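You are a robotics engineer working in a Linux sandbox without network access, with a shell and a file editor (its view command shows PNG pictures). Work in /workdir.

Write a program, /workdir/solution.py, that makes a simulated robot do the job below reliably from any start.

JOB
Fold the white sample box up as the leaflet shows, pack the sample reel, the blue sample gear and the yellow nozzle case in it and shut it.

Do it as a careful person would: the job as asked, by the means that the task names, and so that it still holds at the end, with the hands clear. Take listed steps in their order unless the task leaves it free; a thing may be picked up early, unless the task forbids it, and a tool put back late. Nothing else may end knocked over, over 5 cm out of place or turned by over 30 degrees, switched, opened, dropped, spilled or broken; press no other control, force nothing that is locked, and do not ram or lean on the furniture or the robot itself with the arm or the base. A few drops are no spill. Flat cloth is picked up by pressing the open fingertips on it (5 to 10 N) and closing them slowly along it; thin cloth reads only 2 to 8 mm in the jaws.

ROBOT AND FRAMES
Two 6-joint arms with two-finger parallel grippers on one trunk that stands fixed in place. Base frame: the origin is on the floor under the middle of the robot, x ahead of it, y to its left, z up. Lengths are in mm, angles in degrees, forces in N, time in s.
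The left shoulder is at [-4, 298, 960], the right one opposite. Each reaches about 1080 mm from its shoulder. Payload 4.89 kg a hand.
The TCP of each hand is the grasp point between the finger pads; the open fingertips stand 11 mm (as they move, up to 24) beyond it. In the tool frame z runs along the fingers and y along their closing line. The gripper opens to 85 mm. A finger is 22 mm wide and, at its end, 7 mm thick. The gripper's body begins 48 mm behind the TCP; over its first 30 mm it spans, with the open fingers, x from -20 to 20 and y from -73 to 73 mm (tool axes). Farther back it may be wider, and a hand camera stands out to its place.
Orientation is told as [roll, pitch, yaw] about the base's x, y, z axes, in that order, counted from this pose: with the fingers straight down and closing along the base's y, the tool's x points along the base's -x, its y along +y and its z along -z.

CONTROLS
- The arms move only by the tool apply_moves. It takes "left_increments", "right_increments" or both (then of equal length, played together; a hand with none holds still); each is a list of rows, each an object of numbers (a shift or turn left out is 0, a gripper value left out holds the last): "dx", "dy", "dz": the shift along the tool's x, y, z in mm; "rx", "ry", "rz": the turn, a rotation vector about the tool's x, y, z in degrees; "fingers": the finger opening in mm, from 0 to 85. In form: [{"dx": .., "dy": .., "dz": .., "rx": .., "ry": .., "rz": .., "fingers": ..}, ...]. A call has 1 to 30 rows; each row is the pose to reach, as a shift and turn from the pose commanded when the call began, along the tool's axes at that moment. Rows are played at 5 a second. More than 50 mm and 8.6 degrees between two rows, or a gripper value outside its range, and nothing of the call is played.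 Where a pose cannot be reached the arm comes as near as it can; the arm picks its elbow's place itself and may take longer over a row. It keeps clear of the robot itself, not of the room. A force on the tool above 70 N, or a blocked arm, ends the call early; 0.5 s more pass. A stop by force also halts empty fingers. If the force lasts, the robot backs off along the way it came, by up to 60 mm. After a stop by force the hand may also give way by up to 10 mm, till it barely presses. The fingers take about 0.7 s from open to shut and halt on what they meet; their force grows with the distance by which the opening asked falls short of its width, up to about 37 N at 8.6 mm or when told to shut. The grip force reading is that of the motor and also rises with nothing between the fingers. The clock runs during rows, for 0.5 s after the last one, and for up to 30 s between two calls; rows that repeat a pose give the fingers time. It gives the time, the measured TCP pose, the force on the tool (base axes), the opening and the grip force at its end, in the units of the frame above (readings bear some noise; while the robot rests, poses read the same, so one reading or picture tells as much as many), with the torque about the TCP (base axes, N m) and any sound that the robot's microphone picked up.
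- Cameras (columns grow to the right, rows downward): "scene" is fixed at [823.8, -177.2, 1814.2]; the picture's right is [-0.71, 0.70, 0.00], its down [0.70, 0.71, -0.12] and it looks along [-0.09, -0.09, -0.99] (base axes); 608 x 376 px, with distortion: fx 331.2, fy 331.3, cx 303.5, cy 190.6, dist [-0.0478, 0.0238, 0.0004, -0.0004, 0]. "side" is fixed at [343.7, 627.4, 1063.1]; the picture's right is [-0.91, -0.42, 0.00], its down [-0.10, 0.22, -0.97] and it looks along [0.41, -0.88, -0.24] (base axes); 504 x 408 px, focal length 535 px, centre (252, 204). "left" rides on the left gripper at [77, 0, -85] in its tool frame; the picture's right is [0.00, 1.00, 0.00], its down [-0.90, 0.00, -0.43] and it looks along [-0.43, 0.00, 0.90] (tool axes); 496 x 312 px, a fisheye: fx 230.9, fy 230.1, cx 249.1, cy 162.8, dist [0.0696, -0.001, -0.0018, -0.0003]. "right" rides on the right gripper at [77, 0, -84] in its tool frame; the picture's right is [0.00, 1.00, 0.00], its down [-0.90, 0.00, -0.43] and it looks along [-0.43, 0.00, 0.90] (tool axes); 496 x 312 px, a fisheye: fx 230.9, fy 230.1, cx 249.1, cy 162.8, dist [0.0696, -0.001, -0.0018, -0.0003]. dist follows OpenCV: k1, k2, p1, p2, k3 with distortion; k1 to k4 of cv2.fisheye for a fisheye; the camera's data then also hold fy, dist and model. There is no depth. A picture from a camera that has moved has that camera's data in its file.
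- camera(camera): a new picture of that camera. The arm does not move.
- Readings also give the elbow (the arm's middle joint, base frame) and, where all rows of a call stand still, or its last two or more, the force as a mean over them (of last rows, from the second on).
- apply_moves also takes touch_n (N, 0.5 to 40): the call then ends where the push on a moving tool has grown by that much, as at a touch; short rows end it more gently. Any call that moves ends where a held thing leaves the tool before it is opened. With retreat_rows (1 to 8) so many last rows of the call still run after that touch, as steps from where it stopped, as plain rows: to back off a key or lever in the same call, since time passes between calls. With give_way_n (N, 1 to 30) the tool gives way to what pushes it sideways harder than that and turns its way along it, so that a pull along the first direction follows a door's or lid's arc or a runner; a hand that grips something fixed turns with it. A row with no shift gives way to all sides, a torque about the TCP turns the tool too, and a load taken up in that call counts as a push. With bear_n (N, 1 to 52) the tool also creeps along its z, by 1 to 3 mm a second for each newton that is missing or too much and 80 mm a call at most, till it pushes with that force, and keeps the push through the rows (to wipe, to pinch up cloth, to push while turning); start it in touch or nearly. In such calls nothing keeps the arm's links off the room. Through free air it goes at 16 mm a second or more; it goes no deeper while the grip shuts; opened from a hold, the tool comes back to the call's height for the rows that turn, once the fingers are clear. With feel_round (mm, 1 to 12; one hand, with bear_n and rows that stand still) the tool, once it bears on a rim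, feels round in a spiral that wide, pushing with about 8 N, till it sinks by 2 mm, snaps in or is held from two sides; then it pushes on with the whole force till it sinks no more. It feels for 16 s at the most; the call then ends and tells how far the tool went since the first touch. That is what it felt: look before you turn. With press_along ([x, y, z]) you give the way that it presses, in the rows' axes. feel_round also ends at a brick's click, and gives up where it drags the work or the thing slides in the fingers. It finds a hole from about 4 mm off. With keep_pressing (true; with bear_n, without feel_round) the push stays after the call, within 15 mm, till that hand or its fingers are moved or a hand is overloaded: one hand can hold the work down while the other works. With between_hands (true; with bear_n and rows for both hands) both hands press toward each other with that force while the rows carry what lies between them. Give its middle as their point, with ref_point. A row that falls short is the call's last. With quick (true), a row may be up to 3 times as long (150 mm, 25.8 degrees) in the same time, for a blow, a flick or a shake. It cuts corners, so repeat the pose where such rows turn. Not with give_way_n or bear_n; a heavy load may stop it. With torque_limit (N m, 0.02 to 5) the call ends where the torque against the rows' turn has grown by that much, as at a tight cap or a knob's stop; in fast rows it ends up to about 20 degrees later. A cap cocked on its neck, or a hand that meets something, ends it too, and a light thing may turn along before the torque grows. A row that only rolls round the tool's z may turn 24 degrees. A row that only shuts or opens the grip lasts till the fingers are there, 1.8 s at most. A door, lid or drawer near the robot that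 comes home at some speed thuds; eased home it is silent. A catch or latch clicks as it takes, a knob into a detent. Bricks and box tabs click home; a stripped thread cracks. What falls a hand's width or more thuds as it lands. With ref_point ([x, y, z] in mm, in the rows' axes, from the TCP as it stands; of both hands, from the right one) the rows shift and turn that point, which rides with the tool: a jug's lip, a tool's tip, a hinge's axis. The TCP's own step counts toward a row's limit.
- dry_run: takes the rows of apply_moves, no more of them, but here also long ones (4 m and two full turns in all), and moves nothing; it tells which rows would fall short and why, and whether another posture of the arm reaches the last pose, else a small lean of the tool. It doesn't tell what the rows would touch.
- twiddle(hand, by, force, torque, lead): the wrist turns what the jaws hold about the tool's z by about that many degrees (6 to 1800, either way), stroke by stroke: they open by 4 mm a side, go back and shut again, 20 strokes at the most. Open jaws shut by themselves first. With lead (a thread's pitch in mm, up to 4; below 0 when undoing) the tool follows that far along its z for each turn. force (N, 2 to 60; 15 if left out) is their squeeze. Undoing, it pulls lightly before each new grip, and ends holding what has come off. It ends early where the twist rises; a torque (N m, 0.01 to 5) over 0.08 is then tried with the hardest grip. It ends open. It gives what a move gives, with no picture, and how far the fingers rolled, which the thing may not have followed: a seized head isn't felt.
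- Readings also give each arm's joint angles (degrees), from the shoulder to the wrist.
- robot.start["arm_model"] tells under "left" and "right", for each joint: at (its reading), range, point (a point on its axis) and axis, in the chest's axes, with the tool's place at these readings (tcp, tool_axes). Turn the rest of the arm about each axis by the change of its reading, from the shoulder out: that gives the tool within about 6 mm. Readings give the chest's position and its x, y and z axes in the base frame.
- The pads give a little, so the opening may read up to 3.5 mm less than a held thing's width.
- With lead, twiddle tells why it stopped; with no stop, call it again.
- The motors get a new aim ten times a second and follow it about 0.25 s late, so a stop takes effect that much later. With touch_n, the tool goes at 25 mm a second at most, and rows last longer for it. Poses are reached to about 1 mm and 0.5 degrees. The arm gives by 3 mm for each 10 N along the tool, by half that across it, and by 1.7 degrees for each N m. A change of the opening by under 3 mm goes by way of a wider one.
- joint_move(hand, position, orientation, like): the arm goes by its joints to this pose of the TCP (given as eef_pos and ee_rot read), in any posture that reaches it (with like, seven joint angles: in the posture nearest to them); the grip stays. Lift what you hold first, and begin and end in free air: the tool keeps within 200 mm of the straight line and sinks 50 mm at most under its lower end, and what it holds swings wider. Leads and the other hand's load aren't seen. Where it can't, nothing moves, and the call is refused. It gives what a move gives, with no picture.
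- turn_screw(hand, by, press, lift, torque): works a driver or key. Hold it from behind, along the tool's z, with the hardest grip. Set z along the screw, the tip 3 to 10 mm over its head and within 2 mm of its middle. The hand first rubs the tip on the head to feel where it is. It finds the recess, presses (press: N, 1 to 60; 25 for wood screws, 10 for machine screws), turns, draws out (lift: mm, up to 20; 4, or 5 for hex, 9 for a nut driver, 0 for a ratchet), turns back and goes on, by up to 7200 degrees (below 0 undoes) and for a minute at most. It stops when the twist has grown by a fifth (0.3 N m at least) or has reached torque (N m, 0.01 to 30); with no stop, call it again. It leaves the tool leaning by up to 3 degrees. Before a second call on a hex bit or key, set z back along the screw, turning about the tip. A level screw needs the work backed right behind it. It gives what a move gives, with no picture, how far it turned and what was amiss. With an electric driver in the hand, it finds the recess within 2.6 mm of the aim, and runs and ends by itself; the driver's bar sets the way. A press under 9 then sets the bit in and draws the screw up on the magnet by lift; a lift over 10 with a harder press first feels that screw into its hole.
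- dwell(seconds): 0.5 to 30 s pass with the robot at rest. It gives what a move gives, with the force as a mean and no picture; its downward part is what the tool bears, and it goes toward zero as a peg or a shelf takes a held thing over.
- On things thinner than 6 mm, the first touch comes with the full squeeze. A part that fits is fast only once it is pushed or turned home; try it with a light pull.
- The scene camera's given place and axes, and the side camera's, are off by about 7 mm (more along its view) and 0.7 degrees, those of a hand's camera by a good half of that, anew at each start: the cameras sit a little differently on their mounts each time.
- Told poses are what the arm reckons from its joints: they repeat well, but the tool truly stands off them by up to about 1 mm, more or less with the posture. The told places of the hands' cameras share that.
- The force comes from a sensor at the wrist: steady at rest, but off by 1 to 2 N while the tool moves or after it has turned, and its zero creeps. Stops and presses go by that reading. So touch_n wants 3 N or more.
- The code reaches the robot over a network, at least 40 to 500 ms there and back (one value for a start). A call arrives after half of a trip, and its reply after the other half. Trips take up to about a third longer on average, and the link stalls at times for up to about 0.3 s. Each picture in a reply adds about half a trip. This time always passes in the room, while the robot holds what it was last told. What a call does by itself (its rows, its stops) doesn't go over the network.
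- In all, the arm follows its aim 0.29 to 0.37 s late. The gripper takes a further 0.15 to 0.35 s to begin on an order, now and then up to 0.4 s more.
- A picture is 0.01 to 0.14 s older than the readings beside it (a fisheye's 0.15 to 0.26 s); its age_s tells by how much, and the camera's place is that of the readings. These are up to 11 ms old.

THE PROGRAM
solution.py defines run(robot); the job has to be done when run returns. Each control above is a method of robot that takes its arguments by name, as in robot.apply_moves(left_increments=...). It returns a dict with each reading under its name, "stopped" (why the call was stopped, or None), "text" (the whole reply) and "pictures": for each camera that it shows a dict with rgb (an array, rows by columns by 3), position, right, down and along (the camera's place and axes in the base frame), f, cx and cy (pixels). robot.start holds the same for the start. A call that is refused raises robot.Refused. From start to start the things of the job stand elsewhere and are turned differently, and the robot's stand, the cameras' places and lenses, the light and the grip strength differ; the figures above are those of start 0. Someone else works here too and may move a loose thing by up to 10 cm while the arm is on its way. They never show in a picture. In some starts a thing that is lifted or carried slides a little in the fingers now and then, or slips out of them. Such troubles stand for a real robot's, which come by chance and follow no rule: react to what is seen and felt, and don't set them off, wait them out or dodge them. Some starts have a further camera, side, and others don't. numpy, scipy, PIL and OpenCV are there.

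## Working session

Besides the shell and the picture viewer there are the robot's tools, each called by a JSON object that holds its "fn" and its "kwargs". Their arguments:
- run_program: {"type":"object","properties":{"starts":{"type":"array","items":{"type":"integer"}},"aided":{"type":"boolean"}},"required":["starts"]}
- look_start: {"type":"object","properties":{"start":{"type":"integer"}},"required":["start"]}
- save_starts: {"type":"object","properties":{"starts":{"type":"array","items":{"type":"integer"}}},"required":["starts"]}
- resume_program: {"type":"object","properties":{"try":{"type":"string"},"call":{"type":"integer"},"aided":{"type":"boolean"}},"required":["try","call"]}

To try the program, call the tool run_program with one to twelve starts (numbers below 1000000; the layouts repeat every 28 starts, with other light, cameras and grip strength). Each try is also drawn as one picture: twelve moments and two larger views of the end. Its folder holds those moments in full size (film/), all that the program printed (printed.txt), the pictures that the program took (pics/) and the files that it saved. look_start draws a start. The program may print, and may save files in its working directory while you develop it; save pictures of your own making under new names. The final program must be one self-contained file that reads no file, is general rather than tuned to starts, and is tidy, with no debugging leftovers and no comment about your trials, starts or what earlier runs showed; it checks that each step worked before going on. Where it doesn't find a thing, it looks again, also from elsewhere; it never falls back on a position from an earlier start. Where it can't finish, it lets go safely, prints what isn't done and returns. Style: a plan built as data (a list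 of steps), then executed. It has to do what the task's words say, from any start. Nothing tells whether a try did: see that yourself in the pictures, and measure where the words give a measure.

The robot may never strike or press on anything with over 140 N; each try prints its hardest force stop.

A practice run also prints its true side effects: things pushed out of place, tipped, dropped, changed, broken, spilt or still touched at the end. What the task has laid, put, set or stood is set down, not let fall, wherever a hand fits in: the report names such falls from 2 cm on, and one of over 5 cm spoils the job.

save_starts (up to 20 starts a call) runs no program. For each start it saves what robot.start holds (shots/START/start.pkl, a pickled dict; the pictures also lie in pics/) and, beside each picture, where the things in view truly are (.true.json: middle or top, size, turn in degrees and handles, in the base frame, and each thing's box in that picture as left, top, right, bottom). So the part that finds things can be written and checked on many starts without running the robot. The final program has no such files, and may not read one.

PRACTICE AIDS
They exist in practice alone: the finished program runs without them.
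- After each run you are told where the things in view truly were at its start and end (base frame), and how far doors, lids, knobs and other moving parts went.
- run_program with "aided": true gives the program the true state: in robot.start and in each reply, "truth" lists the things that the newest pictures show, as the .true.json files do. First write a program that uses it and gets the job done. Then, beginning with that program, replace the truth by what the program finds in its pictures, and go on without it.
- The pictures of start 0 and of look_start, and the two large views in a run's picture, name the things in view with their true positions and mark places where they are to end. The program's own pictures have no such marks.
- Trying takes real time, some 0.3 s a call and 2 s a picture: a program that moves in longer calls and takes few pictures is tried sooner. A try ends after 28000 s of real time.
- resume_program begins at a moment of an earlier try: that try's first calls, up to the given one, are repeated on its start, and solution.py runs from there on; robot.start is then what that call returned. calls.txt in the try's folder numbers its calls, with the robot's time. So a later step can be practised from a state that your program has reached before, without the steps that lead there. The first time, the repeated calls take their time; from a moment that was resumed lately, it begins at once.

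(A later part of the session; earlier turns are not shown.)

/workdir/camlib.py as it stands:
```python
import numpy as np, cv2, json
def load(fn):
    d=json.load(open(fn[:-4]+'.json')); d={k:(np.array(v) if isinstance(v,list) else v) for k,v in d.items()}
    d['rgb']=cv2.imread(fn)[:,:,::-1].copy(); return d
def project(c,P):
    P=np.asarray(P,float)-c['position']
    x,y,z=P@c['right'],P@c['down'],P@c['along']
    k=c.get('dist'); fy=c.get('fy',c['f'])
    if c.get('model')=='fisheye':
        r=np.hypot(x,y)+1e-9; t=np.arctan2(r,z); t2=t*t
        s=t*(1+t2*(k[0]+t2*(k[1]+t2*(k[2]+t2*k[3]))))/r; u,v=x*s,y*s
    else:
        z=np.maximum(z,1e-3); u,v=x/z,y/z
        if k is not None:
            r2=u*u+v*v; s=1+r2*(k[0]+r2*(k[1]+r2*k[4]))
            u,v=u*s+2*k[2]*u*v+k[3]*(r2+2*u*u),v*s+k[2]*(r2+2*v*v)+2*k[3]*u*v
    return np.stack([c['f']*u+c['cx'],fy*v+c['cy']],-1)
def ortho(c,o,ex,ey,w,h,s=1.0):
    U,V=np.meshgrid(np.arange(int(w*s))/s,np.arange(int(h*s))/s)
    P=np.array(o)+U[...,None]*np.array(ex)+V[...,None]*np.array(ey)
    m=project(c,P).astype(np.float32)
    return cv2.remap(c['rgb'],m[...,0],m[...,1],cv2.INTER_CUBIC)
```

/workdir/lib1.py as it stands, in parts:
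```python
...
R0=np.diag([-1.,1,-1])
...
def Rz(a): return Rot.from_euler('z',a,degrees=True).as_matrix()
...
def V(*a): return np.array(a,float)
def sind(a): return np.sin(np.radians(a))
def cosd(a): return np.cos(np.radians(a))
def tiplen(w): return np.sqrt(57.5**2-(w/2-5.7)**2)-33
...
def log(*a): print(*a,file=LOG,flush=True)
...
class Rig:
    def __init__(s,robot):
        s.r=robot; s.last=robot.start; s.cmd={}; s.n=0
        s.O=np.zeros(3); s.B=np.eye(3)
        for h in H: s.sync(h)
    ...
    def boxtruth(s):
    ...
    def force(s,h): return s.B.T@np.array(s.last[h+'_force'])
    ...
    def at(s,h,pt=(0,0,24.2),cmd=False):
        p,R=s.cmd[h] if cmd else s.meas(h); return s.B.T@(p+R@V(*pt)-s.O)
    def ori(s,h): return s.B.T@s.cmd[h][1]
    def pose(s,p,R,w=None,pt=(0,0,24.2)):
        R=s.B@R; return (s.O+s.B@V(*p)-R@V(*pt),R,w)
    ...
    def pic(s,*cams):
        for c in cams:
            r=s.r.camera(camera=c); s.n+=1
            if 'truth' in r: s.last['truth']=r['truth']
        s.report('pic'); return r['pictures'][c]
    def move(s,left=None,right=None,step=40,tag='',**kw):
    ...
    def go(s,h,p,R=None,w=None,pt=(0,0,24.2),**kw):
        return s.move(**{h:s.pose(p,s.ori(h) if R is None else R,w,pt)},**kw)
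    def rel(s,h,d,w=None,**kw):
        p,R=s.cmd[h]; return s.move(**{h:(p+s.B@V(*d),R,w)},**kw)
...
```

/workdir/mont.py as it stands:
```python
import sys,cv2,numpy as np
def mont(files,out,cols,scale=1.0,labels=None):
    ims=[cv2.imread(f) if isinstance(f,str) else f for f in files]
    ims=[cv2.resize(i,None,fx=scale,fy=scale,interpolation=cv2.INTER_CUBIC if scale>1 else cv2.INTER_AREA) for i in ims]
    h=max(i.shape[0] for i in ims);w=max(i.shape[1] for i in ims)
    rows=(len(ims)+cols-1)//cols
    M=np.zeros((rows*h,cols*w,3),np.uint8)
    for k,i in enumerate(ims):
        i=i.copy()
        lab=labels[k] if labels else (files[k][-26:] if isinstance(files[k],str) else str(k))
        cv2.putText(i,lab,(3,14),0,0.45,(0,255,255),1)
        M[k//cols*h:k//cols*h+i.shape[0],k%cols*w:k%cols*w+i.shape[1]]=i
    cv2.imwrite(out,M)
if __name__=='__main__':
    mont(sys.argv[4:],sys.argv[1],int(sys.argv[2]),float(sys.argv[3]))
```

```bash
cd /workdir; ./ll | sed 's/L \[.*w0.0 R/R/'
```

```text
/workdir/runs/009_start4/
box [719.8 -30.9 740. ] 0.61
[2] dwell t=107.2 R [-58.2, -19.6, 27.0] F[-2.6, 1.0, 2.7] w0.0 | LS=144 LF=-14 LB=-14 [720.0, -31.0, 741.0] 1.0 0
[3] back t=109.9 R [-110.8, -19.5, 39.6] F[0.8, -0.1, 0.2] w0.0 | LS=84 LF=-3 LB=-3 [720.0, -31.0, 741.0] 1.0 0
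[5] dwell t=143.5 R [-58.4, -20.2, 27.4] F[-1.4, 0.2, 2.6] w0.0 | LS=144 LF=-13 LB=-13 [720.0, -31.0, 741.0] 1.0 0
[6] back t=146.3 R [-110.5, -19.9, 39.6] F[0.3, -0.1, 0.0] w0.0 | LS=85 LF=-3 LB=-3 [720.0, -31.0, 741.0] 1.0 0
[8] dwell t=150.6 R [-55.2, -19.9, 22.4] F[-5.3, -1.0, 4.8] w0.0 | LS=151 LF=-31 LB=-31 [720.0, -31.0, 741.0] 1.0 0
[9] back t=153.6 R [-110.2, -20.1, 39.5] F[0.7, -0.1, 0.0] w0.0 | LS=88 LF=-12 LB=-12 [720.0, -31.0, 741.0] 1.0 0
[11] dwell t=158.1 R [-52.7, -19.9, 16.8] F[-2.5, -0.2, 4.1] w0.0 | LS=159 LF=-64 LB=-64 [720.0, -31.0, 741.0] 1.0 0
[12] back t=161.2 R [-112.2, -20.3, 39.0] F[0.4, 0.3, 0.0] w0.0 | LS=92 LF=-30 LB=-30 [720.0, -31.0, 741.0] 1.0 0
[14] dwell t=165.8 R [-51.4, -19.8, 13.8] F[-4.2, -0.3, 9.5] w0.0 | LS=164 LF=-76 LB=-80 [720.0, -31.0, 741.0] 1.0 0
[15] back t=169.1 R [-113.5, -20.0, 37.9] F[0.3, 0.2, 0.2] w0.0 | LS=95 LF=-38 LB=-40 [720.0, -31.0, 741.0] 1.0 0
[17] dwell t=173.9 R [-50.8, -19.9, 12.0] F[-9.0, -0.9, 18.5] w0.0 | LS=166 LF=-81 LB=-82 [720.0, -31.0, 741.0] 1.0 0
[18] back t=177.2 R [-108.6, -19.8, 40.6] F[0.6, -0.1, 0.4] w0.0 | LS=98 LF=-43 LB=-44 [720.0, -31.0, 741.0] 1.0 0
[19] pic t=177.2 R [-108.6, -19.8, 40.6] F[0.6, -0.1, 0.4] w0.0 | LS=98 LF=-43 LB=-44 [720.0, -31.0, 741.0] 1.0 0
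[23] dwell t=183.3 R [-73.6, -20.1, 42.7] F[7.5, 1.2, -0.1] w0.0 | LS=85 LF=-43 LB=-44 [720.0, -31.0, 741.0] 1.0 0
[24] back t=185.2 R [-47.6, -20.1, 36.7] F[0.0, 0.4, 0.5] w0.0 | LS=85 LF=-42 LB=-44 [720.0, -31.0, 741.0] 1.0 0
[26] dwell t=188.8 R [-81.4, -20.3, 46.6] F[19.2, -0.9, 14.1] w0.0 | LS=76 RS=2 LF=-40 LB=-43 BW=1 [718.0, -32.0, 743.0] 1.0 2
[27] back t=191.1 R [-47.6, -20.5, 36.5] F[-0.2, 0.4, -0.5] w0.0 | LS=85 RS=2 LF=-40 LB=-42 [717.0, -32.0, 741.0] 0.0 0
[29] dwell t=195.2 R [-105.9, -20.3, 22.7] F[1.6, -0.1, 0.6] w0.0 | LS=46 RS=2 LF=-3 LB=-3 RB=1 BW=0 LID=-0 RW=1 [705.0, -33.0, 741.0] 0.0 0
[30] back t=198.2 R [-48.2, -20.0, 36.6] F[-0.1, 0.4, 0.2] w0.0 | LS=77 RS=2 LF=-14 LB=-14 RB=1 BW=0 LID=-0 RW=1 [706.0, -33.0, 741.0] 0.0 0
[32] dwell t=202.9 R [-111.4, -20.0, 3.9] F[-0.7, 0.2, 1.0] w0.0 | LS=6 RS=2 RB=1 BW=0 LID=-0 RW=1 [706.0, -33.0, 741.0] 0.0 0
[33] back t=206.7 R [-46.4, -20.4, 35.8] F[-0.2, 0.0, 0.2] w0.0 | LS=35 RS=2 LF=-2 LB=-2 RB=1 BW=0 LID=-0 RW=1 [706.0, -33.0, 741.0] 0.0 0
```

```bash
cd /workdir
grep -E "^\[(3|8|9|12|31)\]" runs/008_start4/log.txt | cut -c1-150
cat > st.py <<'E'
from lib1 import *
Z=V(0,0,1)
def lean(d,a): return Rot.from_rotvec(np.cross(Z,d)*np.radians(a)).as_matrix()
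X,Y=V(1,0,0),V(0,1,0)
def hold(g,h,xy,R,w=40,n=30,zs=80):
    pt=(0,0,tiplen(w))
    g.move(**{h:[g.pose((*xy,zs),R,w,pt),g.pose((*xy,14),R,w,pt)]}); g.hold(h,n)
def up(g,h,z=90):
    p=g.at(h,cmd=True); g.rel(h,(0,0,z-p[2]),step=20)
def fold(g,h,hinge,u,L,peak,yaw,r2=None,times=1,tilt=3,back=True):
    """lift a flat panel's edge and fold it over"""
    hinge=V(*hinge,0); R=lean(-u,tilt)@Rz(yaw)@R0; pt=(-11*np.sign(R[:,0]@u),0,24.2)
    def P(r,z): return g.pose(hinge+u*r+Z*z,R,0,pt)
    q=g.quiet; g.quiet=True
    g.move(**{h:[P(L+6,80),P(L+6,6)]})
    g.move(**{h:P(L+6,-5)},touch_n=3,step=2)
    z=g.at(h,pt)[2]-1; f0=g.force(h)
    g.move(**{h:[P(L+5,z),P(L+2,z)]})
    for r in np.arange(L,L-12,-1.5):
        g.move(**{h:[P(r,z)]*3}); f=g.force(h)-f0
        if f@u-.6*f[2]>2.5: break
    e=(g.at(h,pt)-hinge)@u; log('edge',round(r,1),round(e,1),f.round(1),round(z,1))
    hinge=hinge+u*(e-L); r=L-2; g.quiet=q
    g.move(**{h:[P((r-.08*a)*cosd(a),z+(r-.08*a)*sind(a)) for a in range(5,61,5)]},tag='lift')
    r2=r2 or L-11; hinge=hinge-2*u
    def push(a): return P(r2*cosd(a)+sind(a),z+2+r2*sind(a)-cosd(a))
    for i in range(times):
        g.move(**{h:[push(a) for a in list(range(70,peak,10))+[peak]]},tag='over')
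        if back: g.move(**{h:[push(a) for a in range(peak-10,69,-15)]+[push(70)]},tag='back')
def ear(g,h,sx,sy,R,peak=160,r=48,z=22):
    hinge=V(sx*84,sy*67.2,z)
    def P(a,dz=0):
        d=V(-sx*sind(a),sy*cosd(a),0); n=V(-sx*cosd(a),-sy*sind(a),0)
        sup=11*abs(R[:,0]@n)+7*abs(R[:,1]@n)
        return g.pose(hinge+r*d-n*(sup+1)+Z*dz,R,0)
    g.move(**{h:[P(-12,55),P(-12)]+[P(a) for a in list(range(0,peak,10))+[peak]]},tag='ear',step=25)
    g.move(**{h:[P(a) for a in range(peak-15,70,-15)]+[P(75),P(75,55)]},tag='earback',step=25)
def stage1(g):
    g.boxtruth()
    hold(g,'left',(0,50),lean(Y,35)@Rz(-90)@R0)
    fold(g,'right',(-81,-25),-X,53.3,146,0,times=2); up(g,'right'); g.boxtruth()
    fold(g,'right',(81,-25),X,53.3,146,0,times=2); up(g,'right'); g.pic('scene'); g.boxtruth()
    for sx in (1,-1): ear(g,'right',sx,-1,R0)
    g.pic('side','scene')
E
cat > solution.py <<'E'
import sys,os
sys.path.insert(0,'/workdir')
from st import *
def run(robot):
    g=Rig(robot); stage1(g)
E
```

```text
[3] hold t=6.7 L [39.2, 49.7, 6.8] F[-8.4, 0.8, 29.2] w0.0 R [-150.8, -19.9, 60.8] F[-0.3, -0.1, 0.1] w0.0 |  [715.0, -31.0, 741.0] 0.0 0
[8] arc t=15.3 L [41.9, 49.9, 6.6] F[-1.7, 0.6, 28.5] w0.0 R [-132.5, -25.9, 30.5] F[-9.3, -3.4, 3.6] w0.0 | LS=35 [718.0, -31.0, 741.0] 0.0 0
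[9] arc t=17.1 L [42.3, 50.0, 6.5] F[-0.8, 1.1, 30.3] w0.0 R [-115.8, -24.8, 39.5] F[-2.3, 0.1, 1.2] w0.0 | LS=60 [719.0, -31.0, 741.0] 0.0 0
[12] back t=21.0 L [42.4, 50.0, 6.6] F[-0.9, 1.3, 29.9] w0.0 R [-150.8, -25.0, 20.5] F[0.5, 0.0, -0.2] w0.0 | LS=32 [719.0, -31.0, 741.0] 0.0 0
[31] back t=102.8 L [43.1, 50.0, 6.6] F[-0.1, 0.2, 30.1] w0.0 R [-150.7, -24.7, 19.8] F[0.7, -0.1, -0.2] w0.0 | LS=81 LF=-3 LB=-3 [720.0, -31.0, 741.0
```

{"fn": "run_program", "kwargs": {"starts": [12], "aided": true}}

```text
start 12: the program ran to its end; ended at 74 s after 34 calls; force stops 0; side effects: kit box is still touched; picture: runs/010_start12/film.png
truly, at the start (base frame, mm): white sample box middle [642.0, -18.0, 741.0], turned 4.0 degrees; sample reel middle [638.0, -388.0, 749.0], turned 19.0 degrees; white sample box inside top [642.0, -16.0, 742.0], turned 4.0 degrees; blue sample gear middle [738.0, -288.0, 748.0], turned -67.0 degrees; yellow nozzle case middle [559.0, -415.0, 748.0], turned 78.0 degrees; white sample box left back ear middle [529.0, 71.0, 741.0], turned to 0.0 degrees (shut 90.0, open 0.0); white sample box left side middle [534.0, -24.0, 741.0], turned to -0.0 degrees (shut 90.0, open 0.0); white sample box back wall middle [635.0, 78.0, 741.0], turned to -0.0 degrees (shut 90.0, open 0.0); white sample box left lid wing middle [532.0, 168.0, 741.0], turned to 0.0 degrees (shut 90.0, open 0.0); white sample box lid middle [630.0, 171.0, 741.0], turned to 0.0 degrees (shut 90.0, open 0.0); white sample box left front ear middle [541.0, -121.0, 741.0], turned to -0.0 degrees (shut 90.0, open 0.0); white sample box front wall middle [648.0, -114.0, 741.0], turned to -0.0 degrees (shut 90.0, open 0.0); white sample box right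 back ear middle [743.0, 85.0, 741.0], turned to 0.0 degrees (shut 90.0, open 0.0); white sample box right side middle [749.0, -11.0, 741.0], turned to -0.0 degrees (shut 90.0, open 0.0); white sample box wall top middle [650.0, -142.0, 741.0], turned to -0.0 degrees (shut 90.0, open 0.0); white sample box right lid wing middle [727.0, 181.0, 741.0], turned to 0.0 degrees (shut 90.0, open 0.0)
truly, at the end (base frame, mm): white sample box middle [644.0, -18.0, 741.0], turned 4.0 degrees; sample reel middle [638.0, -388.0, 749.0], turned 19.0 degrees; white sample box inside top [644.0, -16.0, 742.0], turned 4.0 degrees; blue sample gear middle [738.0, -288.0, 748.0], turned -67.0 degrees; yellow nozzle case middle [559.0, -415.0, 748.0], turned 78.0 degrees; white sample box back wall middle [637.0, 78.0, 741.0], turned to 0.5 degrees (shut 90.0, open 0.0); white sample box left front ear middle [593.0, -93.0, 771.0], turned to 80.5 degrees (shut 90.0, open 0.0); white sample box right back ear middle [732.0, 82.0, 765.0], turned to -18.9 degrees (shut 90.0, open 0.0); white sample box left back ear middle [542.0, 69.0, 765.0], turned to -22.1 degrees (shut 90.0, open 0.0); white sample box left side middle [559.0, -23.0, 767.0], turned to 81.6 degrees (shut 90.0, open 0.0); white sample box right side middle [729.0, -12.0, 767.0], turned to 80.4 degrees (shut 90.0, open 0.0); white sample box front wall middle [650.0, -114.0, 741.0], turned to -0.1 degrees (shut 90.0, open 0.0); white sample box wall top middle [652.0, -142.0, 741.0], turned to 0.2 degrees (shut 90.0, open 0.0); white sample box right front ear middle [705.0, -85.0, 772.0], turned to 81.7 degrees (shut 90.0, open 0.0); white sample box inner wall middle [654.0, -171.0, 741.0], turned to 0.0 degrees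 (shut 90.0, open 0.0); white sample box lid middle [631.0, 171.0, 741.0], turned to -0.5 degrees (shut 90.0, open 0.0)
truly, parts that move: white sample box left back ear turns from 90 (shut) to 0 (open) degrees: 0 at the start, -47.8 to 0.2 on the way, -22.1 at the end; white sample box left side turns from 90 (shut) to 0 (open) degrees: -0 at the start, -0 to 142.3 on the way, 81.6 at the end; white sample box back wall turns from 90 (shut) to 0 (open) degrees: -0 at the start, -0 to 0.5 on the way, 0.5 at the end; white sample box left lid wing turns from 90 (shut) to 0 (open) degrees: 0 at the start, 0 to 0 on the way, -0 at the end; white sample box lid turns from 90 (shut) to 0 (open) degrees: 0 at the start, -0.5 to 0 on the way, -0.5 at the end; white sample box left front ear turns from 90 (shut) to 0 (open) degrees: -0 at the start, -9.1 to 157.6 on the way, 80.5 at the end; white sample box front wall turns from 90 (shut) to 0 (open) degrees: -0 at the start, -0.1 to -0 on the way, -0.1 at the end; white sample box right back ear turns from 90 (shut) to 0 (open) degrees: 0 at the start, -43.2 to 0.2 on the way, -18.9 at the end
```

```bash
cd /workdir; ./ll
```

```text
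/workdir/runs/010_start12/
box [641.7 -17.5 740. ] 3.64
[1]  t=3.5 L [-0.7, 49.5, 12.3] F[0.7, 4.2, 1.4] w40.5 R [-220.6, -314.5, 253.5] F[0.1, 0.3, -0.3] w85.3 |  [642.0, -18.0, 741.0] 4.0 0
[2] touch t=4.9 L [0.1, 49.1, 6.5] F[-0.6, -0.1, 0.5] w40.5 R [-220.6, -314.5, 253.4] F[0.1, 1.1, 0.3] w85.3 |  [642.0, -18.0, 741.0] 4.0 0 stopped in row 1 (left hand): TOUCH's line, as far along as th
[3] hold t=6.9 L [0.5, 49.1, 5.4] F[-4.7, 2.5, 29.4] w42.1 R [-221.4, -314.3, 253.9] F[0.2, -0.0, -0.3] w85.3 |  [642.0, -18.0, 741.0] 4.0 0
edge 50.3 53.1 [-9.4 -0.6  5. ] -2.3
[10] lift t=20.3 L [1.5, 49.2, 5.4] F[-1.5, 0.8, 30.3] w41.6 R [-115.4, -25.3, 38.2] F[-3.1, -0.4, 1.7] w0.0 | LS=62 [644.0, -17.0, 741.0] 4.0 0
[11] over t=22.9 L [2.2, 49.2, 5.7] F[3.1, 0.2, 29.3] w41.3 R [-57.2, -25.1, 26.9] F[-10.5, -1.0, 7.9] w0.0 | LS=141 LF=-6 LB=-45 [644.0, -17.0, 741.0] 4.0 0
[12] back t=24.9 L [1.7, 49.2, 5.4] F[-1.3, 1.2, 30.6] w42.1 R [-104.2, -25.7, 39.0] F[0.1, -0.0, -0.1] w0.0 | LS=80 LF=-1 LB=-20 [644.0, -17.0, 741.0] 4.0 0
[13] over t=28.1 L [2.5, 49.3, 5.7] F[3.0, 1.2, 29.3] w40.5 R [-56.3, -25.2, 26.4] F[-8.3, -0.6, 4.7] w0.0 | LS=142 LF=-9 LB=-48 [644.0, -17.0, 741.0] 4.0 0
[14] back t=30.2 L [1.9, 49.1, 5.6] F[-1.9, 1.7, 30.0] w41.3 R [-104.3, -25.3, 39.2] F[-0.9, 0.4, 0.1] w0.0 | LS=82 LF=-0 LB=-22 [644.0, -17.0, 741.0] 4.0 0
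[15]  t=31.8 L [1.8, 49.1, 5.6] F[-1.4, 1.7, 30.3] w41.3 R [-104.4, -26.0, 89.7] F[-0.2, 0.0, -0.3] w0.0 | LS=82 LF=-0 LB=-22 [644.0, -17.0, 741.0] 4.0 0
box [644.4 -17.2 740. ] 4.38
edge 50.3 52.4 [ 5.  -0.3  1.8] -3.0
[22] lift t=44.7 L [-1.0, 48.7, 5.6] F[-2.8, 2.2, 29.7] w41.6 R [115.8, -25.5, 38.2] F[2.1, 0.4, 0.2] w0.0 | LS=82 RS=63 LB=-22 [644.0, -18.0, 741.0] 4.0 0
[23] over t=47.3 L [-1.5, 48.7, 5.5] F[-6.7, 2.4, 30.9] w41.3 R [58.3, -25.2, 27.9] F[8.7, 0.1, 5.0] w0.0 | LS=82 RS=140 RF=-3 LB=-22 RB=-43 [644.0, -18.0, 741.0] 4.0 0
[24] back t=49.3 L [-1.1, 48.7, 5.5] F[-4.4, 1.9, 30.3] w41.6 R [104.6, -25.0, 38.7] F[-0.8, 0.9, -0.3] w0.0 | LS=82 RS=80 RF=-1 LB=-22 RB=-18 [644.0, -18.0, 741.0] 4.0 0
[25] over t=51.8 L [-1.5, 48.7, 5.5] F[-6.2, 1.4, 30.4] w41.3 R [58.3, -25.1, 28.0] F[5.2, 0.4, 5.9] w0.0 | LS=82 RS=140 RF=-3 LB=-22 RB=-43 [644.0, -18.0, 741.0] 4.0 0
[26] back t=53.8 L [-1.2, 48.8, 5.4] F[-4.5, 1.0, 30.8] w41.6 R [104.4, -25.1, 38.2] F[-0.4, 0.2, -0.4] w0.0 | LS=82 RS=80 RF=-1 LB=-22 RB=-19 [644.0, -18.0, 741.0] 4.0 0
[27]  t=55.2 L [-1.1, 48.8, 5.4] F[-4.2, 1.4, 30.6] w41.6 R [105.1, -25.2, 89.7] F[0.0, 0.0, -0.7] w0.0 | LS=82 RS=80 RF=-1 LB=-22 RB=-19 [644.0, -18.0, 741.0] 4.0 0
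[28] pic t=55.2 L [-1.1, 48.8, 5.4] F[-4.2, 1.4, 30.6] w41.6 R [105.1, -25.2, 89.7] F[0.0, 0.0, -0.7] w0.0 | LS=82 RS=80 RF=-1 LB=-22 RB=-19 [644.0, -18.0, 741.0] 4.0 0
box [643.6 -17.5 740. ] 3.85
[29] ear t=61.0 L [-0.6, 49.0, 5.4] F[-3.2, 0.6, 30.3] w41.6 R [54.8, -26.7, 21.5] F[-0.8, -0.1, -0.4] w0.0 | LS=82 RS=80 RF=160 LB=-22 RB=-19 BW=0 LID=-0 [644.0, -18.0, 741.0] 4.0 0
[30] earback t=64.4 L [-0.6, 49.0, 5.4] F[-3.6, 1.1, 29.8] w41.6 R [41.1, -89.5, 76.5] F[-0.2, -0.4, -0.6] w0.0 | LS=82 RS=80 RF=82 LB=-22 RB=-19 BW=0 LID=-0 [644.0, -18.0, 741.0] 4.0 0
[31] ear t=70.4 L [-0.5, 49.0, 5.4] F[-2.3, 1.1, 30.3] w41.6 R [-53.5, -26.5, 21.4] F[-0.1, -0.4, -0.5] w0.0 | LS=82 RS=80 LF=158 RF=82 LB=-22 RB=-19 BW=0 LID=-0 [644.0, -18.0, 741.0] 4.0 0
[32] earback t=73.0 L [-0.5, 49.0, 5.4] F[-2.8, 1.2, 30.0] w41.6 R [-39.2, -89.3, 76.6] F[-0.8, -0.0, 0.1] w0.0 | LS=82 RS=80 LF=80 RF=82 LB=-22 RB=-19 BW=0 LID=-0 [644.0, -18.0, 741.0] 4.0 0
[34] pic t=73.0 L [-0.5, 49.0, 5.4] F[-2.8, 1.2, 30.0] w41.6 R [-39.2, -89.3, 76.6] F[-0.8, -0.0, 0.1] w0.0 | LS=82 RS=80 LF=80 RF=82 LB=-22 RB=-19 BW=0 LID=-0 [644.0, -18.0, 741.0] 4.0 0
```

```bash
cd /workdir; cat >> st.py <<'E'
def front(g,h='right',x=0):
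    fold(g,h,(x,-125.2),-Y,55.3,120,90,back=False)
    g.pic('side')
    R=g.ori(h); pt=(-11,0,24.2)
    for y,z in ((-92,42),(-82,50),(-72,58),(-62,66),(-52,68)):
        g.go(h,(x,y,z),pt=pt,step=6)
    g.pic('side')
    for y,z in ((-42,62),(-38,54),(-36,46),(-36,38)):
        g.go(h,(x,y,z),pt=pt,step=6)
    g.pic('side')
    for y,z in ((-38,30),(-42,24),(-48,20),(-55,18),(-60,18),(-64,18)):
        g.go(h,(x,y,z),pt=pt,step=6)
    g.pic('side')
E
cat > solution.py <<'E'
import sys,os
sys.path.insert(0,'/workdir')
from st import *
def run(robot):
    g=Rig(robot); g.boxtruth(); front(g)
E
cat > pv <<'E'
#!/usr/bin/env python3
# pv cam [n last] [crop size] : montage of the last run's pictures cropped round the box
import sys,glob,re,cv2,numpy as np
sys.path.insert(0,'/workdir')
from camlib import *
from mont import mont
import os
d=os.environ.get('D') or sorted(glob.glob('/workdir/runs/*/'),key=lambda s:int(s.split('/')[-2].split('_')[0]))[-1]
cams=sys.argv[1].split(','); n=int(sys.argv[2]) if len(sys.argv)>2 else 6; S=float(sys.argv[3]) if len(sys.argv)>3 else 170
b=[l for l in open(d+'/log.txt') if l.startswith('box')][-1]; o=np.array([float(x) for x in re.findall(r'-?\d+\.?\d*',b)[:3]])+[0,0,50]
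F=sorted(f for c in cams for f in glob.glob(d+f'/pics/*_{c}.png'))[-n:]; ims=[]
for f in F:
    c=load(f); im=c['rgb'][:,:,::-1]
    if c.get('model')!='fisheye':
        u=project(c,o); r=S*c['f']/np.linalg.norm(o-c['position']); k=210/r
        im=cv2.warpAffine(im,np.array([[k,0,240-k*u[0]],[0,k,180-k*u[1]]]),(496,340),flags=cv2.INTER_CUBIC)
    ims.append(im.copy())
mont(ims,'/workdir/v/a.png',min(3,len(ims)) if len(ims)!=4 else 2,1,[f.split('/')[-1] for f in F])
E
chmod +x pv; sed -i "s/s.r=robot; s.last=robot.start; s.cmd={}; s.n=0/s.r=robot; s.last=robot.start; s.cmd={}; s.n=0\n        if 'left_eef_pos' not in s.last: s.last=robot.dwell(seconds=.5); s.n=1/" lib1.py
```

```text
(no output)
```

{"fn": "resume_program", "kwargs": {"try": "010_start12", "call": 34, "aided": true}}

```text
start 12: the program ran to its end; ended at 110 s after 28 calls; force stops 0; side effects: kit box is still touched; picture: runs/011_start12/film.png
truly, at the start (base frame, mm): white sample box middle [642.0, -18.0, 741.0], turned 4.0 degrees; sample reel middle [638.0, -388.0, 749.0], turned 19.0 degrees; white sample box inside top [642.0, -16.0, 742.0], turned 4.0 degrees; blue sample gear middle [738.0, -288.0, 748.0], turned -67.0 degrees; yellow nozzle case middle [559.0, -415.0, 748.0], turned 78.0 degrees; white sample box left back ear middle [529.0, 71.0, 741.0], turned to 0.0 degrees (shut 90.0, open 0.0); white sample box left side middle [534.0, -24.0, 741.0], turned to -0.0 degrees (shut 90.0, open 0.0); white sample box back wall middle [635.0, 78.0, 741.0], turned to -0.0 degrees (shut 90.0, open 0.0); white sample box left lid wing middle [532.0, 168.0, 741.0], turned to 0.0 degrees (shut 90.0, open 0.0); white sample box lid middle [630.0, 171.0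, 741.0], turned to 0.0 degrees (shut 90.0, open 0.0); white sample box left front ear middle [541.0, -121.0, 741.0], turned to -0.0 degrees (shut 90.0, open 0.0); white sample box front wall middle [648.0, -114.0, 741.0], turned to -0.0 degrees (shut 90.0, open 0.0); white sample box right back ear middle [743.0, 85.0, 741.0], turned to 0.0 degrees (shut 90.0, open 0.0); white sample box right side middle [749.0, -11.0, 741.0], turned to -0.0 degrees (shut 90.0, open 0.0); white sample box wall top middle [650.0, -142.0, 741.0], turned to -0.0 degrees (shut 90.0, open 0.0); white sample box right lid wing middle [727.0, 181.0, 741.0], turned to 0.0 degrees (shut 90.0, open 0.0)
truly, at the end (base frame, mm): white sample box middle [644.0, -17.0, 741.0], turned 4.0 degrees; sample reel middle [638.0, -388.0, 749.0], turned 19.0 degrees; white sample box inside top [644.0, -16.0, 742.0], turned 4.0 degrees; blue sample gear middle [738.0, -288.0, 748.0], turned -67.0 degrees; yellow nozzle case middle [559.0, -415.0, 748.0], turned 78.0 degrees; white sample box back wall middle [638.0, 79.0, 741.0], turned to 0.5 degrees (shut 90.0, open 0.0); white sample box front wall middle [651.0, -113.0, 741.0], turned to -0.1 degrees (shut 90.0, open 0.0); white sample box left front ear middle [593.0, -93.0, 771.0], turned to 80.4 degrees (shut 90.0, open 0.0); white sample box right front ear middle [706.0, -85.0, 772.0], turned to 81.7 degrees (shut 90.0, open 0.0); white sample box wall top middle [653.0, -142.0, 741.0], turned to 0.7 degrees (shut 90.0, open 0.0); white sample box inner wall middle [653.0, -157.0, 764.0], turned to 61.4 degrees (shut 90.0, open 0.0); white sample box right back ear middle [732.0, 83.0, 765.0], turned to -18.5 degrees (shut 90.0, open 0.0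); white sample box left back ear middle [543.0, 70.0, 765.0], turned to -22.1 degrees (shut 90.0, open 0.0); white sample box left side middle [559.0, -23.0, 767.0], turned to 81.6 degrees (shut 90.0, open 0.0); white sample box right side middle [730.0, -12.0, 767.0], turned to 80.2 degrees (shut 90.0, open 0.0); white sample box lid middle [632.0, 171.0, 741.0], turned to -0.5 degrees (shut 90.0, open 0.0)
truly, parts that move: white sample box left back ear turns from 90 (shut) to 0 (open) degrees: 0 at the start, -47.8 to 0.2 on the way, -22.1 at the end; white sample box left side turns from 90 (shut) to 0 (open) degrees: -0 at the start, -0 to 142.3 on the way, 81.6 at the end; white sample box back wall turns from 90 (shut) to 0 (open) degrees: -0 at the start, -0 to 0.5 on the way, 0.5 at the end; white sample box left lid wing turns from 90 (shut) to 0 (open) degrees: 0 at the start, 0 to 0 on the way, -0 at the end; white sample box lid turns from 90 (shut) to 0 (open) degrees: 0 at the start, -0.5 to 0 on the way, -0.5 at the end; white sample box left front ear turns from 90 (shut) to 0 (open) degrees: -0 at the start, -9.1 to 157.6 on the way, 80.4 at the end; white sample box front wall turns from 90 (shut) to 0 (open) degrees: -0 at the start, -0.2 to 7.1 on the way, -0.1 at the end; white sample box right back ear turns from 90 (shut) to 0 (open) degrees: 0 at the start, -43.2 to 0.2 on the way, -18.5 at the end
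```

```bash
cd /workdir; ./ll | sed 's/L \[.* R \[/R [/'; ./pv side 4
```

```text
/workdir/runs/011_start12/
box [643.8 -17.5 740. ] 3.82
edge 50.8 54.0 [ 0.3 -6.8  2.5] -2.3
[8] lift t=88.9 R [1.0, -160.8, 44.1] F[-0.6, -7.2, 10.0] w0.0 | LS=82 RS=80 LF=80 RF=82 LB=-22 RB=-19 WT=6 IW=58 BW=0 LID=-0 [644.0, -17.0, 741.0] 4.0 0
[9] over t=90.9 R [0.5, -112.2, 39.0] F[0.1, -1.7, -0.4] w0.0 | LS=82 RS=80 LF=80 RF=82 LB=-22 RB=-19 FW=7 WT=11 IW=112 BW=0 LID=-0 [644.0, -17.0, 741.0] 4.0 0
[10] pic t=90.9 R [0.5, -112.2, 39.0] F[0.1, -1.7, -0.4] w0.0 | LS=82 RS=80 LF=80 RF=82 LB=-22 RB=-19 FW=7 WT=11 IW=112 BW=0 LID=-0 [644.0, -17.0, 741.0] 4.0 0
[11]  t=92.3 R [-0.3, -103.4, 42.4] F[0.6, -1.0, -1.0] w0.0 | LS=82 RS=80 LF=80 RF=82 LB=-22 RB=-19 FW=7 WT=9 IW=120 BW=0 LID=-0 [644.0, -17.0, 741.0] 4.0 0
[12]  t=93.7 R [0.0, -93.0, 50.7] F[0.7, -0.7, -1.3] w0.0 | LS=82 RS=80 LF=80 RF=82 LB=-22 RB=-19 WT=1 IW=62 BW=0 LID=-0 [644.0, -17.0, 741.0] 4.0 0
[13]  t=95.0 R [0.3, -83.4, 58.3] F[-0.4, -0.8, -0.5] w0.0 | LS=82 RS=80 LF=80 RF=82 LB=-22 RB=-19 WT=1 IW=61 BW=0 LID=-0 [644.0, -17.0, 741.0] 4.0 0
[14]  t=96.4 R [-0.0, -73.0, 66.6] F[0.7, 0.3, -0.3] w0.0 | LS=82 RS=80 LF=80 RF=82 LB=-22 RB=-19 WT=1 IW=61 BW=0 LID=-0 [644.0, -17.0, 741.0] 4.0 0
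[15]  t=97.5 R [0.0, -63.0, 68.2] F[0.3, -0.5, -0.9] w0.0 | LS=82 RS=80 LF=80 RF=82 LB=-22 RB=-19 WT=1 IW=61 BW=0 LID=-0 [644.0, -17.0, 741.0] 4.0 0
[16] pic t=97.5 R [0.0, -63.0, 68.2] F[0.3, -0.5, -0.9] w0.0 | LS=82 RS=80 LF=80 RF=82 LB=-22 RB=-19 WT=1 IW=61 BW=0 LID=-0 [644.0, -17.0, 741.0] 4.0 0
[17]  t=98.9 R [-0.0, -52.9, 62.4] F[0.2, -0.8, -0.3] w0.0 | LS=82 RS=80 LF=80 RF=82 LB=-22 RB=-19 WT=1 IW=61 BW=0 LID=-0 [644.0, -17.0, 741.0] 4.0 0
[18]  t=100.1 R [-0.1, -49.1, 54.1] F[0.7, -0.1, -0.4] w0.0 | LS=82 RS=80 LF=80 RF=82 LB=-22 RB=-19 WT=1 IW=61 BW=0 LID=-0 [644.0, -17.0, 741.0] 4.0 0
[19]  t=101.3 R [0.1, -46.7, 46.1] F[-0.5, 0.4, 0.2] w0.0 | LS=82 RS=80 LF=80 RF=82 LB=-22 RB=-19 WT=1 IW=61 BW=0 LID=-0 [644.0, -17.0, 741.0] 4.0 0
[20]  t=102.4 R [0.4, -47.0, 37.7] F[-0.6, -0.8, -0.9] w0.0 | LS=82 RS=80 LF=80 RF=82 LB=-22 RB=-19 WT=1 IW=61 BW=0 LID=-0 [644.0, -17.0, 741.0] 4.0 0
[21] pic t=102.4 R [0.4, -47.0, 37.7] F[-0.6, -0.8, -0.9] w0.0 | LS=82 RS=80 LF=80 RF=82 LB=-22 RB=-19 WT=1 IW=61 BW=0 LID=-0 [644.0, -17.0, 741.0] 4.0 0
[22]  t=104.0 R [-0.2, -48.8, 30.2] F[0.1, -0.2, -1.2] w0.0 | LS=82 RS=80 LF=80 RF=82 LB=-22 RB=-19 WT=1 IW=61 BW=0 LID=-0 [644.0, -17.0, 741.0] 4.0 0
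[23]  t=105.2 R [0.1, -52.7, 24.1] F[-0.6, -0.1, -0.5] w0.0 | LS=82 RS=80 LF=80 RF=82 LB=-22 RB=-19 WT=1 IW=61 BW=0 LID=-0 [644.0, -17.0, 741.0] 4.0 0
[24]  t=106.4 R [0.0, -58.8, 20.5] F[-0.1, -0.5, -1.1] w0.0 | LS=82 RS=80 LF=80 RF=82 LB=-22 RB=-18 WT=1 IW=61 BW=0 LID=-0 [644.0, -17.0, 741.0] 4.0 0
[25]  t=107.5 R [0.5, -66.1, 18.2] F[0.6, 0.6, -1.0] w0.0 | LS=82 RS=80 LF=80 RF=82 LB=-22 RB=-18 WT=1 IW=61 BW=0 LID=-0 [644.0, -17.0, 741.0] 4.0 0
[26]  t=108.5 R [0.2, -71.5, 18.5] F[0.7, 0.3, -1.4] w0.0 | LS=82 RS=80 LF=80 RF=82 LB=-22 RB=-18 WT=1 IW=61 BW=0 LID=-0 [644.0, -17.0, 741.0] 4.0 0
[27]  t=109.5 R [-0.2, -75.4, 18.5] F[0.8, -0.6, -0.4] w0.0 | LS=82 RS=80 LF=80 RF=82 LB=-22 RB=-18 WT=1 IW=61 BW=0 LID=-0 [644.0, -17.0, 741.0] 4.0 0
[28] pic t=109.5 R [-0.2, -75.4, 18.5] F[0.8, -0.6, -0.4] w0.0 | LS=82 RS=80 LF=80 RF=82 LB=-22 RB=-18 WT=1 IW=61 BW=0 LID=-0 [644.0, -17.0, 741.0] 4.0 0
```

View /workdir/v/a.png

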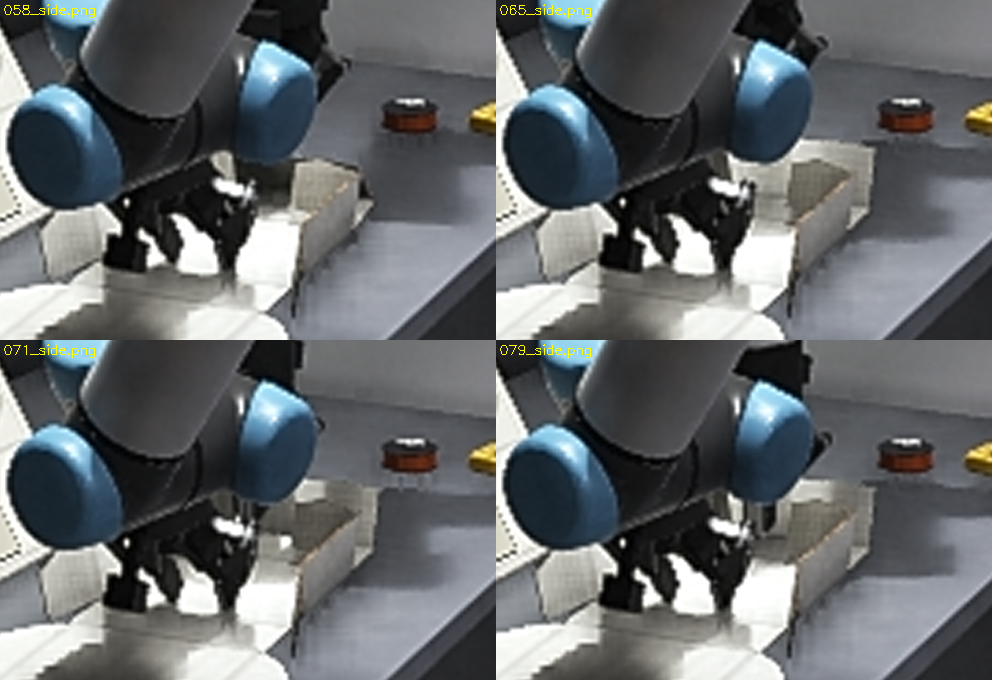

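```bash
cd /workdir; cat >> st.py <<'E'
def rot2(r,a): return V(0,-r*cosd(a),r*sind(a))
def front(g,h='right',x=0):
    fold(g,h,(x,-127.6),-Y,52,105,90,back=False)
    R=g.ori(h); pt=(-11,0,24.2); H0=V(x,-69.5,-.5)
    P=lambda p:g.pose(p,R,0,pt)
    g.move(**{h:[P((x,-165,42)),P((x,-165,20)),P((x,-128,20))]},step=10)
    def L(a,b,d=21): return H0+rot2(58,a)+rot2(d,a+b)+rot2(1,a+b-90)
    for a in range(0,91,15):
        g.move(**{h:[P(L(max(a-7.5,0),100)),P(L(a,100))]},tag=f'roll{a}')
    g.pic('left')
    for b in (115,130): g.move(**{h:[P(L(90,b))]},tag=f'b{b}')
    g.move(**{h:[P(L(90,100)),P(L(75,90)),P(L(60,80)),P(L(45,60)),P((x,-135,65))]},step=10)
    g.pic('left')
def lock(g,h='right',x=0):
    def P(y,z,w,l):
        return g.pose((x,y,z),lean(-Y,l)@R0,w,(0,w/2+2,tiplen(w)))
    def Q(z,w,l,y=-70.5):
        return g.pose((x,y,z),lean(-Y,l)@R0,w,(0,-w/2,tiplen(w)))
    g.move(**{h:P(-125,62,42,15)})
    for y in (-95,-75,-55,-40): g.move(**{h:P(y,60,42,15)},step=8)
    for z,w,l in ((46,42,15),(36,39,12),(28,34,8),(22,28,5),(19,20,2),(19,12,0),(19,0,0)):
        g.move(**{h:[Q(z,w,l)]*3},step=5)
        if w in (34,0): g.pic('left','right')
    g.move(**{h:[Q(19,20,0,-77)]*3},step=5)
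E
cat > solution.py <<'E'
import sys,os
sys.path.insert(0,'/workdir')
from st import *
def run(robot):
    g=Rig(robot); g.boxtruth(); front(g); lock(g)
E
```

```text
(no output)
```

{"fn": "resume_program", "kwargs": {"try": "010_start12", "call": 34, "aided": true}}

```text
start 12: the program ran to its end; ended at 129 s after 38 calls; force stops 0; side effects: kit box is still touched; kit box inner is still touched; picture: runs/012_start12/film.png
truly, at the start (base frame, mm): white sample box middle [642.0, -18.0, 741.0], turned 4.0 degrees; sample reel middle [638.0, -388.0, 749.0], turned 19.0 degrees; white sample box inside top [642.0, -16.0, 742.0], turned 4.0 degrees; blue sample gear middle [738.0, -288.0, 748.0], turned -67.0 degrees; yellow nozzle case middle [559.0, -415.0, 748.0], turned 78.0 degrees; white sample box left back ear middle [529.0, 71.0, 741.0], turned to 0.0 degrees (shut 90.0, open 0.0); white sample box left side middle [534.0, -24.0, 741.0], turned to -0.0 degrees (shut 90.0, open 0.0); white sample box back wall middle [635.0, 78.0, 741.0], turned to -0.0 degrees (shut 90.0, open 0.0); white sample box left lid wing middle [532.0, 168.0, 741.0], turned to 0.0 degrees (shut 90.0, open 0.0); white sample box lid middle [630.0, 171.0, 741.0], turned to 0.0 degrees (shut 90.0, open 0.0); white sample box left front ear middle [541.0, -121.0, 741.0], turned to -0.0 degrees (shut 90.0, open 0.0); white sample box front wall middle [648.0, -114.0, 741.0], turned to -0.0 degrees (shut 90.0, open 0.0); white sample box right back ear middle [743.0, 85.0, 741.0], turned to 0.0 degrees (shut 90.0, open 0.0); white sample box right side middle [749.0, -11.0, 741.0], turned to -0.0 degrees (shut 90.0, open 0.0); white sample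 box wall top middle [650.0, -142.0, 741.0], turned to -0.0 degrees (shut 90.0, open 0.0); white sample box right lid wing middle [727.0, 181.0, 741.0], turned to 0.0 degrees (shut 90.0, open 0.0)
truly, at the end (base frame, mm): white sample box middle [644.0, -18.0, 741.0], turned 4.0 degrees; sample reel middle [638.0, -388.0, 749.0], turned 19.0 degrees; white sample box inside top [644.0, -17.0, 742.0], turned 4.0 degrees; blue sample gear middle [738.0, -288.0, 748.0], turned -67.0 degrees; yellow nozzle case middle [559.0, -415.0, 748.0], turned 78.0 degrees; white sample box wall top middle [649.0, -86.0, 796.0], turned to 45.1 degrees (shut 90.0, open 0.0); white sample box inner wall middle [648.0, -78.0, 772.0], turned to 121.3 degrees (shut 90.0, open 0.0); white sample box front wall middle [649.0, -87.0, 768.0], turned to 89.9 degrees (shut 90.0, open 0.0); white sample box back wall middle [638.0, 78.0, 741.0], turned to 0.5 degrees (shut 90.0, open 0.0); white sample box left front ear middle [596.0, -88.0, 768.0], turned to 89.6 degrees (shut 90.0, open 0.0); white sample box right front ear middle [701.0, -82.0, 768.0], turned to 89.6 degrees (shut 90.0, open 0.0); white sample box right back ear middle [729.0, 82.0, 767.0], turned to -18.5 degrees (shut 90.0, open 0.0); white sample box left back ear middle [546.0, 69.0, 767.0], turned to -22.1 degrees (shut 90.0, open 0.0); white sample box left side middle [562.0, -23.0, 768.0], turned to 88.0 degrees (shut 90.0, open 0.0); white sample box right side middle [726.0, -12.0, 768.0], turned to 88.0 degrees (shut 90.0, open 0.0); white sample box lid middle [632.0, 170.0, 741.0], turned to -0.5 degrees (shut 90.0, open 0.0)
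truly, parts that move: white sample box left back ear turns from 90 (shut) to 0 (open) degrees: 0 at the start, -22.1 to 0 on the way, -22.1 at the end; white sample box left side turns from 90 (shut) to 0 (open) degrees: -0 at the start, -0 to 88 on the way, 88 at the end; white sample box back wall turns from 90 (shut) to 0 (open) degrees: -0 at the start, -0 to 0.5 on the way, 0.5 at the end; white sample box left lid wing turns from 90 (shut) to 0 (open) degrees: 0 at the start, 0 to 0 on the way, 0 at the end; white sample box lid turns from 90 (shut) to 0 (open) degrees: 0 at the start, -0.5 to 0 on the way, -0.5 at the end; white sample box left front ear turns from 90 (shut) to 0 (open) degrees: -0 at the start, -0 to 96.5 on the way, 89.6 at the end; white sample box front wall turns from 90 (shut) to 0 (open) degrees: -0 at the start, -0.3 to 91.2 on the way, 89.9 at the end; white sample box right back ear turns from 90 (shut) to 0 (open) degrees: 0 at the start, -18.9 to 0 on the way, -18.5 at the end
```

```bash
cd /workdir; ./ll | grep -v pic | sed 's/L \[.* R \[/R [/; s/LB=-[0-9]* RB=-[0-9]*//; s/BW=0 LID=-0//'; ./pv left,right 6
```

```text
/workdir/runs/012_start12/
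box [643.8 -17.5 740. ] 3.82
edge 49.0 51.3 [ 1.7 -6.2 -0.6] -2.7
[7] lift t=87.4 R [0.9, -163.5, 42.7] F[-1.8, -8.7, 11.6] w0.0 | LS=82 RS=80 LF=80 RF=82  WT=5 IW=57  [644.0, -17.0, 741.0] 4.0 0
[8] over t=89.2 R [-0.6, -127.5, 40.2] F[1.4, -1.3, -0.8] w0.0 | LS=82 RS=80 LF=80 RF=82  FW=5 WT=11 IW=92  [644.0, -17.0, 741.0] 4.0 0
[9]  t=92.4 R [-0.1, -139.6, 20.8] F[1.1, -1.1, -0.4] w0.0 | LS=82 RS=80 LF=80 RF=82  FW=2 WT=7 IW=82  [644.0, -17.0, 741.0] 4.0 0
[10] roll0 t=93.6 R [0.0, -136.8, 21.6] F[0.5, -3.7, -0.6] w0.0 | LS=82 RS=80 LF=80 RF=82  FW=3 WT=8 IW=86  [644.0, -17.0, 741.0] 4.0 0
[11] roll15 t=94.8 R [-0.1, -129.3, 34.7] F[0.8, -3.0, -0.9] w0.0 | LS=82 RS=80 LF=80 RF=82  FW=17 WT=9 IW=86  [644.0, -17.0, 741.0] 4.0 0
[12] roll30 t=95.9 R [-0.1, -118.8, 46.2] F[1.0, -3.0, 0.4] w0.0 | LS=82 RS=80 LF=80 RF=82  FW=32 WT=9 IW=85  [644.0, -17.0, 741.0] 4.0 0
[13] roll45 t=97.1 R [0.0, -105.8, 54.7] F[0.3, -1.6, 0.6] w0.0 | LS=82 RS=80 LF=80 RF=82  FW=46 WT=9 IW=85  [644.0, -17.0, 741.0] 4.0 0
[14] roll60 t=98.3 R [0.1, -90.4, 59.4] F[1.0, -1.7, 0.3] w0.0 | LS=82 RS=80 LF=84 RF=83  FW=61 WT=9 IW=85  [644.0, -17.0, 741.0] 4.0 0
[15] roll75 t=99.5 R [-0.1, -74.7, 59.7] F[1.2, -1.5, 1.8] w0.0 | LS=82 RS=80 LF=87 RF=91  FW=76 WT=9 IW=86  [644.0, -17.0, 741.0] 4.0 0
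[16] roll90 t=100.6 R [-0.3, -60.3, 57.4] F[1.8, -1.3, 3.4] w0.0 | LS=82 RS=82 LF=96 RF=108  FW=90 WT=9 IW=84  [644.0, -17.0, 741.0] 4.0 0
[18] b115 t=101.8 R [-0.1, -59.6, 57.1] F[-2.8, 1.4, 14.4] w0.0 | LS=82 RS=82 LF=96 RF=108  FW=91 WT=9 IW=83  [644.0, -17.0, 741.0] 4.0 0
[19] b130 t=102.8 R [-0.2, -61.1, 57.1] F[-3.9, 2.2, 24.9] w0.0 | LS=82 RS=82 LF=94 RF=106  FW=89 WT=9 IW=84  [644.0, -17.0, 741.0] 4.0 0
[20]  t=106.0 R [-0.1, -146.3, 66.4] F[0.3, 0.4, -1.4] w0.0 | LS=82 RS=80 LF=80 RF=82  FW=47 WT=2 IW=47  [644.0, -17.0, 741.0] 4.0 0
[22]  t=109.5 R [0.4, -146.7, 54.9] F[-3.0, -5.3, 0.4] w42.1 | LS=82 RS=80 LF=80 RF=82  FW=47 WT=2 IW=47  [644.0, -17.0, 741.0] 4.0 0
[23]  t=111.1 R [0.1, -117.2, 53.0] F[-2.9, -6.1, 1.7] w41.6 | LS=82 RS=80 LF=83 RF=82  FW=59 WT=3 IW=59  [644.0, -17.0, 741.0] 4.0 0
[24]  t=112.5 R [-0.2, -97.4, 53.3] F[-2.9, -6.3, 2.3] w42.1 | LS=82 RS=80 LF=87 RF=86  FW=75 WT=6 IW=74  [644.0, -17.0, 741.0] 4.0 0
[25]  t=113.9 R [0.1, -77.5, 53.6] F[-3.1, -6.6, 2.3] w42.1 | LS=82 RS=80 LF=95 RF=94  FW=91 WT=6 IW=68  [644.0, -17.0, 741.0] 4.0 0
[26]  t=115.0 R [-0.4, -62.6, 53.1] F[-2.8, -6.9, 2.1] w42.4 | LS=82 RS=81 LF=96 RF=95  FW=91 WT=7 IW=72  [644.0, -17.0, 741.0] 4.0 0
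[27]  t=116.8 R [0.1, -50.1, 50.3] F[-2.3, -6.6, 2.3] w43.2 | LS=82 RS=81 LF=96 RF=95  FW=91 WT=7 IW=78  [644.0, -17.0, 741.0] 4.0 0
[28]  t=118.5 R [0.0, -50.5, 44.6] F[-5.0, -4.8, 11.6] w41.3 | LS=83 RS=83 LF=93 RF=94  FW=91 WT=6 IW=93  [644.0, -17.0, 741.0] 4.0 0
[29]  t=119.6 R [-0.2, -53.4, 38.7] F[-3.4, -10.0, 2.1] w35.6 | LS=84 RS=84 LF=91 RF=91  FW=90 WT=11 IW=107  [644.0, -17.0, 741.0] 4.0 0 stopped in row 3 (right hand): the held thing left the tool; the commanded pose is now the measured one
[32]  t=122.5 R [0.2, -55.7, 30.1] F[-3.5, -4.3, 14.5] w29.7 | LS=85 RS=85 LF=90 RF=90  FW=90 WT=19 IW=113  [644.0, -17.0, 741.0] 4.0 0
[33]  t=123.9 R [0.2, -59.2, 25.4] F[-3.5, -3.7, 10.6] w22.7 | LS=86 RS=86 LF=90 RF=90  FW=90 WT=31 IW=117  [644.0, -17.0, 741.0] 4.0 0
[34]  t=125.3 R [0.2, -64.1, 21.5] F[-2.8, -3.8, 4.5] w13.5 | LS=87 RS=87 LF=90 RF=90  FW=90 WT=46 IW=120  [644.0, -17.0, 741.0] 4.0 0
[35]  t=126.9 R [-0.1, -67.4, 20.1] F[-0.1, 3.9, 0.4] w5.9 | LS=88 RS=88 LF=90 RF=90  FW=90 WT=54 IW=126  [644.0, -18.0, 741.0] 4.0 0
[38]  t=128.7 R [-1.1, -67.5, 19.6] F[-2.8, -3.5, 0.7] w20.0 | LS=88 RS=88 LF=90 RF=90  FW=90 WT=45 IW=121  [644.0, -18.0, 741.0] 4.0 0
```

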